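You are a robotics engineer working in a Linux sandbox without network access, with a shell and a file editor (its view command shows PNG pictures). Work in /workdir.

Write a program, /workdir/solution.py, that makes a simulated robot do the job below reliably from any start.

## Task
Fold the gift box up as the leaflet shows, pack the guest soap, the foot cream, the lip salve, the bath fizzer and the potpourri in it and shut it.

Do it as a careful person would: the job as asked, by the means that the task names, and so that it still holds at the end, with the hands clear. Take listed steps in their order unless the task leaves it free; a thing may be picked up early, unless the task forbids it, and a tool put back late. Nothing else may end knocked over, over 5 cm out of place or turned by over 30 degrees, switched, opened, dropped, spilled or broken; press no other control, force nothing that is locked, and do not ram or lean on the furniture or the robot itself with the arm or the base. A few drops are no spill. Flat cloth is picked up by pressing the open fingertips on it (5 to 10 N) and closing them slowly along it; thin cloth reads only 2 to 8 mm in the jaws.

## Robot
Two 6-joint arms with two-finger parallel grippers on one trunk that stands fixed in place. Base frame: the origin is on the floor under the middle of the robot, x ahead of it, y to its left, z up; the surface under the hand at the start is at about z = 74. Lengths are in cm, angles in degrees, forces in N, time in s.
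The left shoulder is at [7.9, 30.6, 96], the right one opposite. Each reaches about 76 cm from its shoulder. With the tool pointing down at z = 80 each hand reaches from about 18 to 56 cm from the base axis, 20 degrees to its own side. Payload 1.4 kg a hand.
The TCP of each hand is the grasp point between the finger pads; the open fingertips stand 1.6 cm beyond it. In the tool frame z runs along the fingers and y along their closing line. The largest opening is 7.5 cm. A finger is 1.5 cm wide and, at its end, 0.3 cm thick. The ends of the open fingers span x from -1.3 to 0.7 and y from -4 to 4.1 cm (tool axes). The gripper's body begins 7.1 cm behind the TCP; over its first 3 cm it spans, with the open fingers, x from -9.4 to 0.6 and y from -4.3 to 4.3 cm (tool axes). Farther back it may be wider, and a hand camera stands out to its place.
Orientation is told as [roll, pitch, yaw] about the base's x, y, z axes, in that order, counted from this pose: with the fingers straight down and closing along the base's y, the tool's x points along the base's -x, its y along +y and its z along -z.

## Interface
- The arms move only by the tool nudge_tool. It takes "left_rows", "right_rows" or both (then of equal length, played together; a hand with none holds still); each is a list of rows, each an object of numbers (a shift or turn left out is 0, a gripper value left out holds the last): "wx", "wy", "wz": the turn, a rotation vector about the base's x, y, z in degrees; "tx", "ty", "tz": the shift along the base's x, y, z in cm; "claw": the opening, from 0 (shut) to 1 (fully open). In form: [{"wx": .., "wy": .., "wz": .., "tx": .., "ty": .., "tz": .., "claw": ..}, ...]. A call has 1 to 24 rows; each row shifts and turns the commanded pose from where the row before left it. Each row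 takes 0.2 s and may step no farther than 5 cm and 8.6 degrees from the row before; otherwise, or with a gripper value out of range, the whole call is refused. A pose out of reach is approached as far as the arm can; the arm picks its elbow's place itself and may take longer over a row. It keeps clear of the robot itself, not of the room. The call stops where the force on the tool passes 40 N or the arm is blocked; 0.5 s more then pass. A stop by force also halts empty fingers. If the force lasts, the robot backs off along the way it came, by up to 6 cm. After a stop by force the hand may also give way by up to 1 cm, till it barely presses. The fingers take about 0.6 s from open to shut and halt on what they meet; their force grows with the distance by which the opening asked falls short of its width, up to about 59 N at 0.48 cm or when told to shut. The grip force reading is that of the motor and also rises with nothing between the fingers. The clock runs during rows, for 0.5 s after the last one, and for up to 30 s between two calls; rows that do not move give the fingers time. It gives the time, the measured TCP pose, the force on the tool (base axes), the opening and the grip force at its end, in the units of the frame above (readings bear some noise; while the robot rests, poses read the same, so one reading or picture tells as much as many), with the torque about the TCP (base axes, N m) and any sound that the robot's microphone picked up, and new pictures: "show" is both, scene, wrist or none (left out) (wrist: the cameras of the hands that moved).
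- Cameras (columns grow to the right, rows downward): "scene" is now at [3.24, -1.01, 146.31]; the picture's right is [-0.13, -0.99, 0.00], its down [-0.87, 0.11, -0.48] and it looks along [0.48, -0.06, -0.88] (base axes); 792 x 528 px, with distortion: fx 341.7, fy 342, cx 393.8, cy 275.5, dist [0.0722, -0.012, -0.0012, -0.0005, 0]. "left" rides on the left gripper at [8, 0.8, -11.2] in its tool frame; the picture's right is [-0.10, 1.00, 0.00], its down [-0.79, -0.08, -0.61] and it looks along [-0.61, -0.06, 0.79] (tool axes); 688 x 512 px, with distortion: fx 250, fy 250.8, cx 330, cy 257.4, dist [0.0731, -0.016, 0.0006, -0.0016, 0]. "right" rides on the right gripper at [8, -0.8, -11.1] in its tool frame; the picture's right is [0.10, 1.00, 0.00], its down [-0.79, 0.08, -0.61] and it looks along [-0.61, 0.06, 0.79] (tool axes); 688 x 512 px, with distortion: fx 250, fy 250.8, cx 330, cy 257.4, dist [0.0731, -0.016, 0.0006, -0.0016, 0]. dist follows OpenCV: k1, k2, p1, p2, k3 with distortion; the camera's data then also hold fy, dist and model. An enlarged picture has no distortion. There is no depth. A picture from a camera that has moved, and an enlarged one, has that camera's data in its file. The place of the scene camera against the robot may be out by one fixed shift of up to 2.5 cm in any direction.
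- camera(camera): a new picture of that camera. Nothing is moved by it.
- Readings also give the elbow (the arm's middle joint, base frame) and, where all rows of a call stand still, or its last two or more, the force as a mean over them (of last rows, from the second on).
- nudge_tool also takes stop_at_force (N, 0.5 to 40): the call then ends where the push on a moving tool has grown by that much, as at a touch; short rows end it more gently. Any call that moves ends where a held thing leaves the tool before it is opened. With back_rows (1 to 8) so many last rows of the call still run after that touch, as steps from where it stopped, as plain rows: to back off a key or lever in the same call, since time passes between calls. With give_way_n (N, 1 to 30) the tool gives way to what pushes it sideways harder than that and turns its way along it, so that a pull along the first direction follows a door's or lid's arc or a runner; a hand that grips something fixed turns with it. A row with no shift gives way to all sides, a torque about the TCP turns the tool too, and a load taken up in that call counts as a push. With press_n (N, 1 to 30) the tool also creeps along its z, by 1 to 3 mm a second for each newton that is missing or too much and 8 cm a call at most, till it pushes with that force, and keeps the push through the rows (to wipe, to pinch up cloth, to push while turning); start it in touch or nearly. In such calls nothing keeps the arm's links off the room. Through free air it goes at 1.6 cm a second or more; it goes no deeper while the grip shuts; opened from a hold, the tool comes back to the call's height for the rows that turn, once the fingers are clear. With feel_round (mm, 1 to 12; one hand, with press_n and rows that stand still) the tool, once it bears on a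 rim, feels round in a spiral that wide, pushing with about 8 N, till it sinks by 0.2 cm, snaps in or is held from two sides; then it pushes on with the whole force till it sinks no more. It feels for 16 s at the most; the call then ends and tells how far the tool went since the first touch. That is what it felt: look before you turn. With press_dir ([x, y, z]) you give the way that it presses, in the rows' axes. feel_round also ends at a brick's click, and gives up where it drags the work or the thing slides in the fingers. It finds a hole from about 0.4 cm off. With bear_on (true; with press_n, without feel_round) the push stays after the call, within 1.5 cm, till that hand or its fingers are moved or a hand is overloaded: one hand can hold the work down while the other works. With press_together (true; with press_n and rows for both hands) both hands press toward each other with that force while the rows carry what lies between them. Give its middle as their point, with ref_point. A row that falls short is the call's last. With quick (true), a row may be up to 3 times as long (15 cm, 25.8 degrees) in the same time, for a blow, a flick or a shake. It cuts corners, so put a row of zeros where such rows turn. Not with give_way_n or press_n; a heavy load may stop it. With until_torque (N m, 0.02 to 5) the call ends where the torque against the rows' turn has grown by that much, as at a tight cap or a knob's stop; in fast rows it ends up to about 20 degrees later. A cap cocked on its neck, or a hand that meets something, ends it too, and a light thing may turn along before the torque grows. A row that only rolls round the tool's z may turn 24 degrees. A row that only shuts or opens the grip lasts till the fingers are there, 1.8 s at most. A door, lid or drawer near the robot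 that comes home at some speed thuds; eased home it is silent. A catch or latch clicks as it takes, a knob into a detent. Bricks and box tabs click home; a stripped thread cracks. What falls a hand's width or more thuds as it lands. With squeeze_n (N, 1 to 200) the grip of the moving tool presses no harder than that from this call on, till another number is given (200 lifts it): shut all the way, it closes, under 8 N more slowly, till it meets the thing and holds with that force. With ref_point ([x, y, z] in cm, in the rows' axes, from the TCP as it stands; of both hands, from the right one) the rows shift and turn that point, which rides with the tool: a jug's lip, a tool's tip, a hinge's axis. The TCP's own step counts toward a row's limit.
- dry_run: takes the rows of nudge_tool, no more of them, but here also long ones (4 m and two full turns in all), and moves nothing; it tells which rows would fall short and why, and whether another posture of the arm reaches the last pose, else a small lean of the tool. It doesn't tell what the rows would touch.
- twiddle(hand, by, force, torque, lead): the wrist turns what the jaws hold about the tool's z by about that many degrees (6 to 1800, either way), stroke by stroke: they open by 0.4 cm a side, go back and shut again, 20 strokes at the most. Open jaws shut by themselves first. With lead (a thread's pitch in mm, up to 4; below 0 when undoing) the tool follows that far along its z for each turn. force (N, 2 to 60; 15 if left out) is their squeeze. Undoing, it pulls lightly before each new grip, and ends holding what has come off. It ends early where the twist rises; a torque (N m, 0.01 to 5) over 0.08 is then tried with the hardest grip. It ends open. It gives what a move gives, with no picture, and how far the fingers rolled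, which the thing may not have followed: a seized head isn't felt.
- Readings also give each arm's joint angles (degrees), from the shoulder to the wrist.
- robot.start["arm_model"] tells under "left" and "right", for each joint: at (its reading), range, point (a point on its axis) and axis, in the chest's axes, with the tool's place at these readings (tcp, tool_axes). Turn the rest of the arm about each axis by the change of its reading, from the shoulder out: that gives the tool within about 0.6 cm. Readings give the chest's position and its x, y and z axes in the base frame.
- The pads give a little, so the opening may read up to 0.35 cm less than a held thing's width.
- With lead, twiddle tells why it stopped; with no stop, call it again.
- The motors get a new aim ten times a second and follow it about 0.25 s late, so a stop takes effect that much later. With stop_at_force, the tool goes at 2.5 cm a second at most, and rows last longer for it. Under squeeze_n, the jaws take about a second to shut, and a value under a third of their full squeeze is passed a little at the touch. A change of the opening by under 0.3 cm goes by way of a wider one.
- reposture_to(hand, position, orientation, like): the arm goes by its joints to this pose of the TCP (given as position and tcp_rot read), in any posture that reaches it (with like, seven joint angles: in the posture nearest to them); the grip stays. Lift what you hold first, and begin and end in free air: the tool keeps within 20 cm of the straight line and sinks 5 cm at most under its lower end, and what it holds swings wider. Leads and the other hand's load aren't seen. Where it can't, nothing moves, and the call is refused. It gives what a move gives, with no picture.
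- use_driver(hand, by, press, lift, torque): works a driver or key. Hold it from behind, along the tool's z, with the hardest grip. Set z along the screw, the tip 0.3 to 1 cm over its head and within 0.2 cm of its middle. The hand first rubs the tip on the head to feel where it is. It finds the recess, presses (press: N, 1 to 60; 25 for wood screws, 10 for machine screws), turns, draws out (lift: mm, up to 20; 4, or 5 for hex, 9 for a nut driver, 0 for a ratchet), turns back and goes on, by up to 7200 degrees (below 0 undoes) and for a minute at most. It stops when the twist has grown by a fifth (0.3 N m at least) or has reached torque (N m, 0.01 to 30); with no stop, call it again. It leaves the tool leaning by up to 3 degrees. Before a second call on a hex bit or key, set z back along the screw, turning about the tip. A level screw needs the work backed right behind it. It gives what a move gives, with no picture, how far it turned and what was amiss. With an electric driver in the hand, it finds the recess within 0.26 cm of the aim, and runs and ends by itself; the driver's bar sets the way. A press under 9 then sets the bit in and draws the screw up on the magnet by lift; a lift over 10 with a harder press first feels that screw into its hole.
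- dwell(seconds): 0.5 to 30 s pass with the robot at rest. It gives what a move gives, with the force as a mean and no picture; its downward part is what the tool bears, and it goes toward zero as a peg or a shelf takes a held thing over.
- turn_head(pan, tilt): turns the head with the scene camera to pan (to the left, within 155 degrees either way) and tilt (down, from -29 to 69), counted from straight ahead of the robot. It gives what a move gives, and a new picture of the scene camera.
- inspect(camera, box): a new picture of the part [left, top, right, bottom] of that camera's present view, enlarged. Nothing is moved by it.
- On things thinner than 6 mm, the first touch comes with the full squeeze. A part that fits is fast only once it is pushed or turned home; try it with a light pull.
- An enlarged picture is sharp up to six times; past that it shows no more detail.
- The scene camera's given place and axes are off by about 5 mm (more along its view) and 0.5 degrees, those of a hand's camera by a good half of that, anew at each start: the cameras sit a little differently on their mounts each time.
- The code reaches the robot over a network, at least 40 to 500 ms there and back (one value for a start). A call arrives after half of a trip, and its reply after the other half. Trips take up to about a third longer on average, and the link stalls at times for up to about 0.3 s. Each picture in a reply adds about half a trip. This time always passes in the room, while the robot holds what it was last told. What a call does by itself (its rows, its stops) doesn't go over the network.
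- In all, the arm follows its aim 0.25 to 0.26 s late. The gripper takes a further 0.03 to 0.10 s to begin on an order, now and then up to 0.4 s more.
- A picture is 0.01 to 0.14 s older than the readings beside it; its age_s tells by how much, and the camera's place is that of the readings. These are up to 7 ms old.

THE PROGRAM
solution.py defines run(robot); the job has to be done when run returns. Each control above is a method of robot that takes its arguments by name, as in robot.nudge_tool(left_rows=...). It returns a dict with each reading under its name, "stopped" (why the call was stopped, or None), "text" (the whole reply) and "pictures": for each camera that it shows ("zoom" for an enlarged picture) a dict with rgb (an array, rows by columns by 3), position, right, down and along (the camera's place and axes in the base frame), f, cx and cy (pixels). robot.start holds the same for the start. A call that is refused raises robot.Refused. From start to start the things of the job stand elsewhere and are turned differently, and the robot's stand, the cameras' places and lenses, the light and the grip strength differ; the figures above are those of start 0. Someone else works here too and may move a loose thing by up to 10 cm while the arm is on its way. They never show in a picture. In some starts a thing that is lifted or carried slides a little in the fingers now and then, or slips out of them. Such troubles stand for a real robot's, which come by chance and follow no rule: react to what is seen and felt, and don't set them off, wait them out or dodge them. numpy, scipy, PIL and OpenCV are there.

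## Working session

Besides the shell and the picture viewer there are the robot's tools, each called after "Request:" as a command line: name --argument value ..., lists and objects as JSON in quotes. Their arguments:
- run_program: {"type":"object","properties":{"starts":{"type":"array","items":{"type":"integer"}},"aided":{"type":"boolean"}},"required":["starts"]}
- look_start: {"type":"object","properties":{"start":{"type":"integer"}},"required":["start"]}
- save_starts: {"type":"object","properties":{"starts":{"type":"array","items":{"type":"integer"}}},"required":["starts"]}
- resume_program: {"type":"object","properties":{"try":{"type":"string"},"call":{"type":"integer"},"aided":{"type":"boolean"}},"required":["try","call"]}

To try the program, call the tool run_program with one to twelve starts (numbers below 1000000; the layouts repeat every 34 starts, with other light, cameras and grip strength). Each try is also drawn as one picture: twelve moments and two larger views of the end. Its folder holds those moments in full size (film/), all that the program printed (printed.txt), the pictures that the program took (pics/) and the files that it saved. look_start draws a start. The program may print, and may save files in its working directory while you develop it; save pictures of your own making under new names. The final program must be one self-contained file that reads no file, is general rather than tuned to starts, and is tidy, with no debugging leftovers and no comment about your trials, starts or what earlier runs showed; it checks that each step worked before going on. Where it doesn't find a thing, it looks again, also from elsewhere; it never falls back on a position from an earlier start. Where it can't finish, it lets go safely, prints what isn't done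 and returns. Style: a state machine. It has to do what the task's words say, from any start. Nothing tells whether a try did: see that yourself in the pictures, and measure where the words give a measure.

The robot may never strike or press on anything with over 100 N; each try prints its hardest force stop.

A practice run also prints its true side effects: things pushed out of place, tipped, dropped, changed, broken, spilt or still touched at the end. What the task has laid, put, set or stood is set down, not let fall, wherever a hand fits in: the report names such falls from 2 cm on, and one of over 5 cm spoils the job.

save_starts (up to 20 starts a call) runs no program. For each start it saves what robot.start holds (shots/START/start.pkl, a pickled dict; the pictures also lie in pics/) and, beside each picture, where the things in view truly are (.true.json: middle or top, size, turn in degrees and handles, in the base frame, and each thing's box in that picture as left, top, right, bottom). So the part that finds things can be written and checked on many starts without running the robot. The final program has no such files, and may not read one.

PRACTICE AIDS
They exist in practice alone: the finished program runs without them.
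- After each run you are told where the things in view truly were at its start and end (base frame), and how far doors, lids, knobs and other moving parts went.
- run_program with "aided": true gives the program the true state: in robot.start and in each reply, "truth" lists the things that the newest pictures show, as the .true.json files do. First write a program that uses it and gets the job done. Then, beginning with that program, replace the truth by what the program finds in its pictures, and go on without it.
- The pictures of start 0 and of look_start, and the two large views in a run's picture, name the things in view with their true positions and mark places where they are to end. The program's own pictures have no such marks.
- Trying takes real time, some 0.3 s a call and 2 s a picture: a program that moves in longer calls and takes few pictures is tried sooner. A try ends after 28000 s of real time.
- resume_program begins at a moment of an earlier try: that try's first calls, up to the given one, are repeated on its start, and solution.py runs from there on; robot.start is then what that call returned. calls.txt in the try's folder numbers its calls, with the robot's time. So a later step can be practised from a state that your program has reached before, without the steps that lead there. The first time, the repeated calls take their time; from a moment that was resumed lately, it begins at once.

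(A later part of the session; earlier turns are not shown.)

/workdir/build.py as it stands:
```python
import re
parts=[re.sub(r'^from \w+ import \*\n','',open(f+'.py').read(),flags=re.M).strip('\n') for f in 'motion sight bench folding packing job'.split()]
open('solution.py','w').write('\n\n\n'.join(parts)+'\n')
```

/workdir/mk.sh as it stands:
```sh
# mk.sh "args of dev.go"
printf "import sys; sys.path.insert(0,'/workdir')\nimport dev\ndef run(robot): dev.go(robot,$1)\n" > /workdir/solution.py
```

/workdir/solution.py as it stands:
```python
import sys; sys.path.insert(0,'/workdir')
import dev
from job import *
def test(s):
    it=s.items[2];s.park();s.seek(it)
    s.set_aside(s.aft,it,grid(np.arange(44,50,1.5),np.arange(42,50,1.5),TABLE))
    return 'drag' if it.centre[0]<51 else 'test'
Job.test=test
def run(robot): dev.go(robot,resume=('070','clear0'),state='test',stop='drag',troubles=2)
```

```bash
cd /workdir; cat runs/079_start29/log.txt | cut -c1-150 | grep  'lay_\|PRINT\|izzer\[\|END' | head -30; cat folding.py
```

```text
[59] transfer:114 l[59.7 47.3 0.9] e[-0.4 0.1 0.2] F[-1 -1 3] w1.95 izzer[58.9 47.8 76.4]-164t90
[60] lay_flat:146 l[-7. 56.5 2.1] e[-0.3 0.1 0.7] MISS[-32 81 36 44 43 3] F[-5 -7 2] w1.95 izzer[58.7 48.7 76.8]-156t46
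[61] release:123 l[-11.2 57.9 5.5] e[-0.3 -0.3 0.2] MISS[-36 76 36 55 42 -4] F[0 -3 -2] w4.95 izzer[57.9 48.2 75.]-132
PRINT test: the bath fizzer stood on its edge
[79] transfer:119 l[58.1 47.5 2.] e[-1. -0.4 -0.6] F[5 3 -2] w4.68 izzer[57.3 47.9 76.]-132t2
[80] fly:202 l[44.4 42.7 3.] e[-0.6 -0.3 -0.2] F[6 2 -2] w4.68 izzer[43.9 43.1 77.4]-132t1
[81] fly:203 l[44.4 46.4 3.2] e[-0.6 -0.1 0.] F[-4 -2 1] w4.68 izzer[44. 46.8 77.6]-132t1
[82] fly:205 l[47.7 47.8 2.6] e[-0.8 -0.2 -0.1] F[-5 -4 1] w4.68 izzer[47.2 48.2 76.9]-132t1
[84] set_down:181 l[-18.7 53.1 2.3] e[-0.6 -0.3 0.1] F[0 0 1] w4.68 izzer[47.2 48.2 76.6]-132
[85] set_down:182 l[-18.7 53. 0.8] e[-0.6 -0.3 0.1] F[-3 -4 3] w4.68 izzer[47.1 48.2 75.]-132
=== END drag call 87 t 180 Nfe=-0 Nbe=0 fw=-0 top=-0 in=0 bw=0 lid=0 Nw=0 Fw=0 flap=0
from bench import *


# ---------------------------------------------------------------- folding

SIGN = {'near': -1, 'far': 1, 'front': -1, 'back': 1}


class Section:
    """Hand poses in an upright plane across a hinge. Tilt moves the wrist outward, lean toward the camera's side."""

    def __init__(self, box, out, camera, offset, lean):
        self.box, self.out, self.camera, self.offset, self.lean = box, out, camera, offset, lean

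    def way(self, angle):
        return between(self.out, UP, angle)

    def middle(self, point, tilt, width=None, force=None):
        """The middle between the fingertips at the point."""
        back = self.way(90 - tilt)
        return self.box.aim(self.offset + point + back * .9 * sind(self.lean), -between(back, self.camera, self.lean),
                            self.camera, width, force)

    def outer(self, point, tilt, width, force=None, lean=None, twist=0):
        """The corner of the outer fingertip at the point."""
        lean = self.lean if lean is None else lean
        back, camera = self.way(90 - tilt), between(self.camera, self.way(-tilt), twist)
        across, edge = between(self.way(-tilt), -self.camera, twist), between(camera, -back, lean)
        return self.box.aim(self.offset + point + .9 * edge - across * width / 2, -between(back, camera, lean), edge, width, force)

    def inner(self, point, tilt, width, force):
        """The inner fingertip at the point."""
        return self.middle(point + self.way(-tilt) * width / 2, tilt, width, force)


class Folding(Bench):
    """The strokes that fold the card."""

    def catch(self, arm, section, reach, radius, push):
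        """Rock a fingertip under the edge of the flat card. Gives the hand's poses along the arc of that edge."""
        out, rocked = section.out, dict(lean=-5, twist=10)
        start = out * (reach + 1.3)
        self.travel({arm: section.outer(start + 6 * UP, 7, OPEN, **rocked)}, squeeze_n=200)
        self.move({arm: [section.outer(start + UP, 7, OPEN, **rocked)]})
        self.move({arm: [section.outer(start - .2 * UP, 7, OPEN, **rocked), Aim(force=-3 * UP),
                         section.outer(out * (reach - 1) - .2 * UP, 7, OPEN, -2 * UP - push * out, **rocked), STAY]}, step=.4)
        pivot = out * (min(self.box.local(arm.seen_tip) @ out + 3.5, reach) - radius)

        def on_arc(slope, tilt, depth, squeeze, width, force, **pose):
            point = pivot + section.way(slope) * (radius - squeeze) - section.way(90 - tilt) * depth
            return section.outer(point, tilt, width, force, **pose)

        force, slope = .5 * UP - push * out, 90 / radius
        self.move({arm: [on_arc(0, 7, .15, 1, OPEN, force, **rocked), on_arc(slope, 7, .15, 1, OPEN, force, **rocked),
                         on_arc(slope, 9, .15, 1, OPEN, force, twist=10), on_arc(2 * slope, 12, .15, 1, OPEN, force)]}, step=.6)
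        return on_arc

    def lift_side(self, arm, section, slope, tilt):
        """Tip the card up by the edge of a side and take that side in the jaws."""
        on_arc = self.catch(arm, section, SIDE_END, SIDE_END + HALF_WIDTH, 4)
        force, light = UP - 4 * section.out, -2 * section.way(-tilt)
        self.move({arm: [on_arc(20, 14, .3, .5, OPEN, force), on_arc(30, 16, .5, 0, 6, force)]}, step=.8)
        self.move({arm: [on_arc(slope, tilt, 2.6, 0, 3.5, light)]}, step=.8)
        self.move({arm: [on_arc(slope, tilt, 2.6, 0, 0, light), STAY, STAY, STAY]})
        self.check_grip(arm, .06, 2.5)

    def roll_side(self, arm, section, hinge):
        """Turn the side in the jaws over until it keeps its crease, and let it go."""
        def held(angle, lift=0):
            return section.middle(hinge + (CARD + lift) * UP + section.way(angle) * 1.9, 90 - angle, 0, ZERO)

        self.move({arm: [held(77, 3), held(92)]})
        self.move({arm: [held(115), held(137)]})
        self.wait(3)
        self.move({arm: [held(100), held(78, 1.5)]})
        self.release(arm, 2)

    def take_wall(self, arm, place):
        """Grip a standing side from above."""
        out, angle = SIGN[place] * X, self.angles[place + ' side']
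        end = Y if arm is self.aft else -Y
        section = Section(self.box, out, end, ZERO, 22)

        def held(radius, width=None):
            return section.middle(HALF_WIDTH * out + section.way(angle) * radius, 5, width)

        self.travel({arm: held(9, 5)})
        self.grip(arm, held(2.2), .06, .7)

    def push_over(self, arm, place, force):
        """Press a side far inward with a fingertip, so that it springs back to upright."""
        out, end = SIGN[place] * X, SIGN[place] * Y
        section, hinge = Section(self.box, out, end, 4 * end, 15), HALF_WIDTH * out

        def against(angle, push):
            point = hinge + section.way(angle) * 3.4 + section.way(angle - 90) * .15 + .3 * out
            return section.middle(point, 0, 0, push * section.way(angle + 90))

        outside = hinge + out * (WALL * cosd(self.angles[place + ' side']) + 1.8)
        self.travel({arm: section.middle(outside + 8 * UP, 0, 0)})
        self.move({arm: [section.middle(outside + 3.4 * UP, 0), against(90, 2), against(110, 4), against(130, 6),
                         against(150, force), STAY]}, step=1)
        self.wait(8)
        self.move({arm: [against(150, 4), against(120, 2), against(90, 0), section.middle(hinge + 1.8 * out + 3.4 * UP, 0),
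                         section.middle(hinge + 1.8 * out + 10 * UP, 0)]}, step=1.5)

    def turn_ear(self, arm, place, end, top):
        """Grip an ear from above and swing it in to the top angle."""
        out, along = SIGN[place] * X, SIGN[end] * Y
        corner, rest = HALF_WIDTH * out + 8.82 * along, self.angles[f'{place} {end} ear']
        first, radius, level = (max(rest, 0), 4.6, 3.1) if place == 'far' else (max(rest, 20), 3.3, 2.9)

        def held(angle, height=level, width=None, jaws=None):
            return self.box.aim(corner + height * UP + between(along, -out, angle) * radius, -UP,
                                SIGN[place] * between(along, -out, angle if jaws is None else jaws), width)

        self.travel({arm: held(rest - 8, 9, 4.5, first)})
        self.move({arm: [held(rest - 8, level, 4.5, first), STAY]}, step=1.2)
        self.grip(arm, held(first, width=0), .06, .7)
        self.move({arm: [held(angle) for angle in np.linspace(first, top, 12)[1:]]})
        self.wait(5)
        self.move({arm: [held(angle) for angle in np.linspace(top, 92, 5)[1:]]})
        self.release(arm, 2.5, 7)

    def raise_front(self, arm):
        """Sweep the front wall up and push its inner part over the ears."""
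        section = Section(self.box, -Y, -X, .9 * X, 22)
        on_arc = self.catch(arm, section, FRONT_END, FRONT_END - HALF_DEPTH, 5)
        self.move({arm: [on_arc(30, 10, .3, .5, 6, 4 * Y + UP), on_arc(50, 5, .3, 0, 4, 3 * Y + UP)]}, step=.8)
        self.move({arm: [on_arc(70, 0, .3, 0, 3, 2.5 * Y), on_arc(88, 0, .5, 0, 3, 2.5 * Y)]}, step=.8)
        section, hinge = Section(self.box, -Y, -X, ZERO, 0), -HALF_DEPTH * Y

        def over(angle, push):
            rim = .68 * np.clip((angle - 60) / 30, 0, 1)
            point = hinge + WALL * UP + rim * Y + section.way(90 + angle) * (3.8 - rim) + section.way(angle) * .15
            return section.middle(point + 2 * Y, 0, 4, -push * section.way(angle))

        self.move({arm: [over(15, 3), over(30, 5)]}, step=.8)
        self.move({arm: [over(45, 5.5), over(60, 5.5), over(75, 6), over(90, 8)]}, step=.8)
        self.wait(6)
        self.move({arm: [over(60, 2), over(30, 0), over(0, 0), section.middle(hinge - 2.5 * Y + 9 * UP, 0),
                         section.middle(hinge - 2.5 * Y + 13 * UP, 0)]}, step=1.2)

    def roll_front(self, arm):
        """Draw the creased inner wall down inside the front wall and pinch the two together."""
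        section = Section(self.box, -Y, -X, ZERO, 0)

        def at(y, z, tilt, width=5, force=ZERO):
            return section.inner((y - HALF_DEPTH) * Y + z * UP, tilt, width, force)

        self.travel({arm: at(-5.5, 13, 38)}, squeeze_n=200)
        self.move({arm: [at(-5, 7, 38), at(0, 7.2, 38, 5, 1.5 * Y), at(2.8, 6.6, 38, 4.6, 2 * Y - 2 * UP)]}, step=.9)
        self.move({arm: [at(3.6, 5.3, 25, 4.4, -6 * UP), STAY, at(3.5, 3.8, 10, 4, -10 * UP), STAY, at(2.9, 2.8, 5, 3.4, -9 * UP),
                         STAY, at(2, 2.2, 0, 2.4, -6 * UP), STAY]}, step=.4, swing=3)
        self.pinch_front(arm)

    def pinch_front(self, arm):
        """Pinch the two layers of the front wall, then hold them lightly and stroke them down, so that the tabs drop in."""
        def at(tilt, width=None, force=None):
            return self.box.aim([0, -8.85, 2], between(-UP, Y, tilt), -X, width, force)

        self.move({arm: [at(0, 0, -3 * UP), STAY, STAY, STAY]}, step=.4, squeeze_n=200)
        self.check_grip(arm, .6, 1.3, 'inner wall')
        arm.holds = False
        for tilt in (0, 5, -5):
            if self.body.heard.count('click') < 2:
                self.move({arm: [at(tilt, force=-8 * UP), STAY, STAY, Aim(force=ZERO), STAY]}, swing=2, squeeze_n=14)
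        self.release(arm, 4, 10)

    def seat_front(self, arm, force):
        """Press on the rim of the front wall until its tabs go home."""
        self.travel({arm: self.box.aim([0, -8.7, 10], -UP, -Y, OPEN)})
        self.move({arm: [self.box.aim([0, -8.7, 6.1])]})
        self.move({arm: [self.box.aim([0, -8.7, 5.2]), Aim(force=-force * UP), STAY]}, step=.4)
        self.rise(arm, 10)

    def take_front(self, arm):
        """Grip the front wall from above, leaning back out of the other arm's way."""
        x = np.clip(36.5 - self.box.at(-HALF_DEPTH * Y)[0], -2, 6)
        self.travel({arm: self.box.aim([x, -8.85, 9], between(-UP, X, 28), -X, 3.6)}, squeeze_n=200)
        self.grip(arm, self.box.aim([x, -8.85, 2.4]), .55, 1.3)

    def scoop_flap(self, arm, holder):
        """Tip the box to get a finger under the flat flap, and take it in the jaws."""
        section = Section(self.box, Y, -X, 3.4 * X, 18)
        self.travel({arm: section.outer((FLAP_END + 1.5) * Y + 6 * UP, 35, OPEN)}, squeeze_n=200)
        self.move({arm: [section.outer((FLAP_END + 1.5) * Y + 1.3 * UP, 35, OPEN)]})
        tip, R = holder.tip, holder.R
        pitch, heel = turn(np.cross(self.box.axes @ Y, UP) * 9), self.box.at(-9.3 * Y)
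        self.move({holder: [Aim(force=UP), Aim(heel + pitch @ (tip - heel) + UP, pitch @ R), STAY]}, swing=4)
        self.move({arm: [section.outer((FLAP_END - 2.5) * Y + 1.3 * UP, 35, OPEN)]}, step=1)
        self.move({arm: [section.outer((FLAP_END - 2) * Y + 2.2 * UP, 35, OPEN)], holder: [Aim(tip, R), Aim(force=-10 * UP)]},
                  step=1, swing=4)

        def under(slope, tilt, width, force):
            return section.outer(11 * Y + section.way(slope) * 24.6 - section.way(90 - tilt) * 2.2, tilt, width, force)

        self.move({arm: [under(20, 35, OPEN, -2 * Y), under(35, 40, OPEN, -2 * Y)]}, step=1.2)
        self.grip(arm, under(45, 40, 0, ZERO), .06, 1.2)

    def crease_lid(self, arm):
        """Swing the back wall up by the flap, then push along the lid so that it bends at its own crease."""
        section = Section(self.box, Y, -X, 2.5 * X, 20)

        def held(back, lid, force=None):
            hand = min(lid, 100)
            point = HALF_DEPTH * Y + WALL * section.way(back) + 17 * section.way(lid) + 2 * section.way(hand)
            return section.middle(point, 90 - hand, None, force)

        self.move({arm: [held(55, 70), held(75, 90, 2 * UP), held(90, 112, 3 * section.way(107))]})
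        self.wait(6)
        self.move({arm: [held(65, 112, -6 * section.way(112)), held(42, 108, -7 * section.way(108))]}, step=.8)
        self.wait(4)
        self.move({arm: [held(45, 78, ZERO)]})
        self.release(arm, 5, 5)

    def turn_wing(self, arm, place, top):
        """Grip a wing from the flap's end and swing it in to the top angle."""
        out, rest = SIGN[place] * X, self.angles[place + ' wing']
        first, lift = (max(rest, 0), 5) if place == 'far' else (max(rest, 20), 0)

        def held(angle, distance=13, width=None, jaws=None):
            back = self.angles['back'] + lift * max(0, angle - first) / (top - first)
            lid = back + self.angles['lid']
            up_lid, inward = between(Y, UP, lid), between(Y, UP, lid + 90)
            point = 8.2 * out + HALF_DEPTH * Y + WALL * between(Y, UP, back) + distance * up_lid + 3.6 * between(out, inward, angle)
            return self.box.aim(point, -up_lid, -between(out, inward, angle if jaws is None else jaws), width)

        self.travel({arm: held(rest, 24, 6, first)})
        self.move({arm: [held(rest, 13, 6, first), STAY]}, step=1.5)
        self.grip(arm, held(first, width=0), .06, .7)
        self.move({arm: [held(angle) for angle in np.linspace(first, top, 12)[1:]]})
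        self.wait(7)
        self.move({arm: [held(angle) for angle in np.linspace(top, 88, 6)[1:]]})
        self.release(arm, 1.5, 11.5)

    def take_flap(self, arm):
        """Grip the flap of the raised lid. Gives the hand's poses as the flap is bent and the lid sags."""
        section, back, lid = Section(self.box, Y, -X, 3 * X, 15), self.angles['back'], self.angles['back'] + self.angles['lid']

        def held(angle, sag=0, radius=1.8, width=None):
            point = HALF_DEPTH * Y + WALL * section.way(back - sag) + LID * section.way(lid - sag) + radius * section.way(lid + angle)
            return section.middle(point, 90 - lid - angle, width)

        self.travel({arm: held(self.angles['flap'], 0, 8, 6)}, squeeze_n=200)
        self.grip(arm, held(self.angles['flap']), .06, .7)
        return held

    def turn_flap(self, arm):
        """Swing the flap toward the box."""
        held = self.take_flap(arm)
        sag = np.clip(self.angles['back'] + self.angles['lid'] - 58, 0, 15)
        self.move({arm: [held(*pair) for pair in np.linspace((self.angles['flap'], 0), (85, sag), 6)[1:]]})
        self.move({arm: [held(50)]})
        self.release(arm, 3, 6)

    def behind_lid(self, y, z, tilt, force=ZERO):
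        """The open hand with its lower fingertip at this place; the upper one bears on the lid."""
        section = Section(self.box, Y, -X, ZERO, 12)
        return section.middle(y * Y + (z - .3) * UP - section.way(-tilt) * OPEN / 2, tilt, OPEN, force)

    def before_lid(self, y, z, tilt, force=ZERO):
        """The shut hand at the front of the box."""
        return Section(self.box, -Y, -X, ZERO, 12).middle(y * Y + (z - .2) * UP, tilt, 0, force)

    def raise_back(self):
        """Push the back wall upright against a finger at the front wall, so that the wings will pass over the ears."""
        fore, aft, front = self.fore, self.aft, self.before_lid
        section, rest, lid = Section(self.box, Y, -X, ZERO, 12), self.angles['back'], min(self.angles['lid'], 45)

        def behind(back, push, off=0):
            point = HALF_DEPTH * Y + WALL * section.way(back) + section.way(back + lid - 20) + off * section.way(12)
            return section.middle(point, 60, 0, push * section.way(back + lid + 75))

        steps = np.linspace((rest, 0), (90, 4), 7)
        self.travel({fore: front(-13, 8, 45), aft: behind(rest, 0, 20)}, squeeze_n=200)
        self.move({fore: [front(-11, 3, 45), front(-9.7, 3, 45)], aft: [behind(rest, 0, 6), behind(rest, 0, 2)]})
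        self.move({aft: [behind(*step) for step in steps], fore: [front(-9.7, 3, 45, push * Y) for _, push in steps]}, step=.6)
        self.wait(6)
        self.move({aft: [behind(75, 0), behind(55, 0, 2), behind(50, 0, 6)], fore: [front(-9.7, 3, 45)]})

    def lower_lid(self):
        """Push the back wall up and the lid over with the two fingers of one hand. Tells whether the wings went in."""
        fore, aft, back, front = self.fore, self.aft, self.behind_lid, self.before_lid
        self.move({aft: [back(21, 3, 72)]})
        self.move({aft: [back(18, 3, 72), back(15, 3.2, 72, -2 * Y), back(12, 3.7, 72, -4 * Y), back(9.8, 3.7, 62, -5 * Y - UP)],
                   fore: [front(-9.7, 3, 45, push * Y) for push in (0, 2, 4, 5)]}, step=.8)
        self.move({aft: [back(9.8, 3.7, 41, -4.5 * Y - 4 * UP), STAY]}, swing=3)
        self.wait(3)
        if aft.seen_tip[2] - aft.tip[2] > .9:
            return False
        self.move({fore: [front(-10.5, 3, 45), front(-17, 5, 40)], aft: [back(9.8, 3.7, 41, -Y - 4 * UP)]})
        self.angles.update(back=89, lid=64)
        self.look()
        self.move({fore: [front(-13, 7, 0)], aft: [back(9.8, 3.7, 41, -Y - 4 * UP)]})
        return True

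    def tuck_flap(self):
        """Bend the flap in with an upright finger, and let it slide down along that finger. Tells whether the lid came down."""
        fore, aft, back, front = self.fore, self.aft, self.behind_lid, self.before_lid
        self.move({fore: [front(-11, 7, 0), front(-9.7, 6.4, 0, 4 * Y - UP), front(-6.6, 6.2, 10, 6 * Y - UP), STAY],
                   aft: [STAY, back(9.8, 3.7, 41, -4 * Y - UP), back(9.8, 3.7, 41, -6 * Y - UP)]}, step=.5)
        self.move({fore: [front(-7.3, 5.4, 10, 5 * Y - UP)], aft: [back(9.8, 3.7, 23, -3.5 * Y - 6.5 * UP)]}, swing=2.5)
        self.move({fore: [front(-8.6, 6, 8, Y), STAY, front(-10, 6.5, 8)], aft: [back(9.8, 3.7, 18, -2 * Y - 10 * UP)]}, step=.3)
        self.move({fore: [front(-10, 11, 10), front(-6, 11, 10)], aft: [back(9.8, 3.7, 18, -Y - 8 * UP)]})
        self.move({fore: [front(-6, 6.4, 10)]}, step=.8)
        return fore.seen_tip[2] - fore.tip[2] < .7

    def press_lid(self):
        """Press the lid home and give its creases time to set."""
        self.move({self.fore: [self.before_lid(-6, 5.4, 10, -8 * UP), STAY]}, step=.6)
        self.wait(8)

    def leave_box(self):
        self.move({self.aft: [Aim(force=ZERO), self.behind_lid(12.4, 6, 40), self.behind_lid(22, 6, 50), self.behind_lid(34, 12, 50)]})
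        self.rise(self.fore, 14)
```

```bash
cd /workdir
python3 build.py; cp solution.py old/sol_0840.py; sh mk.sh "limit=2200,troubles=6"
```

```text
(no output)
```

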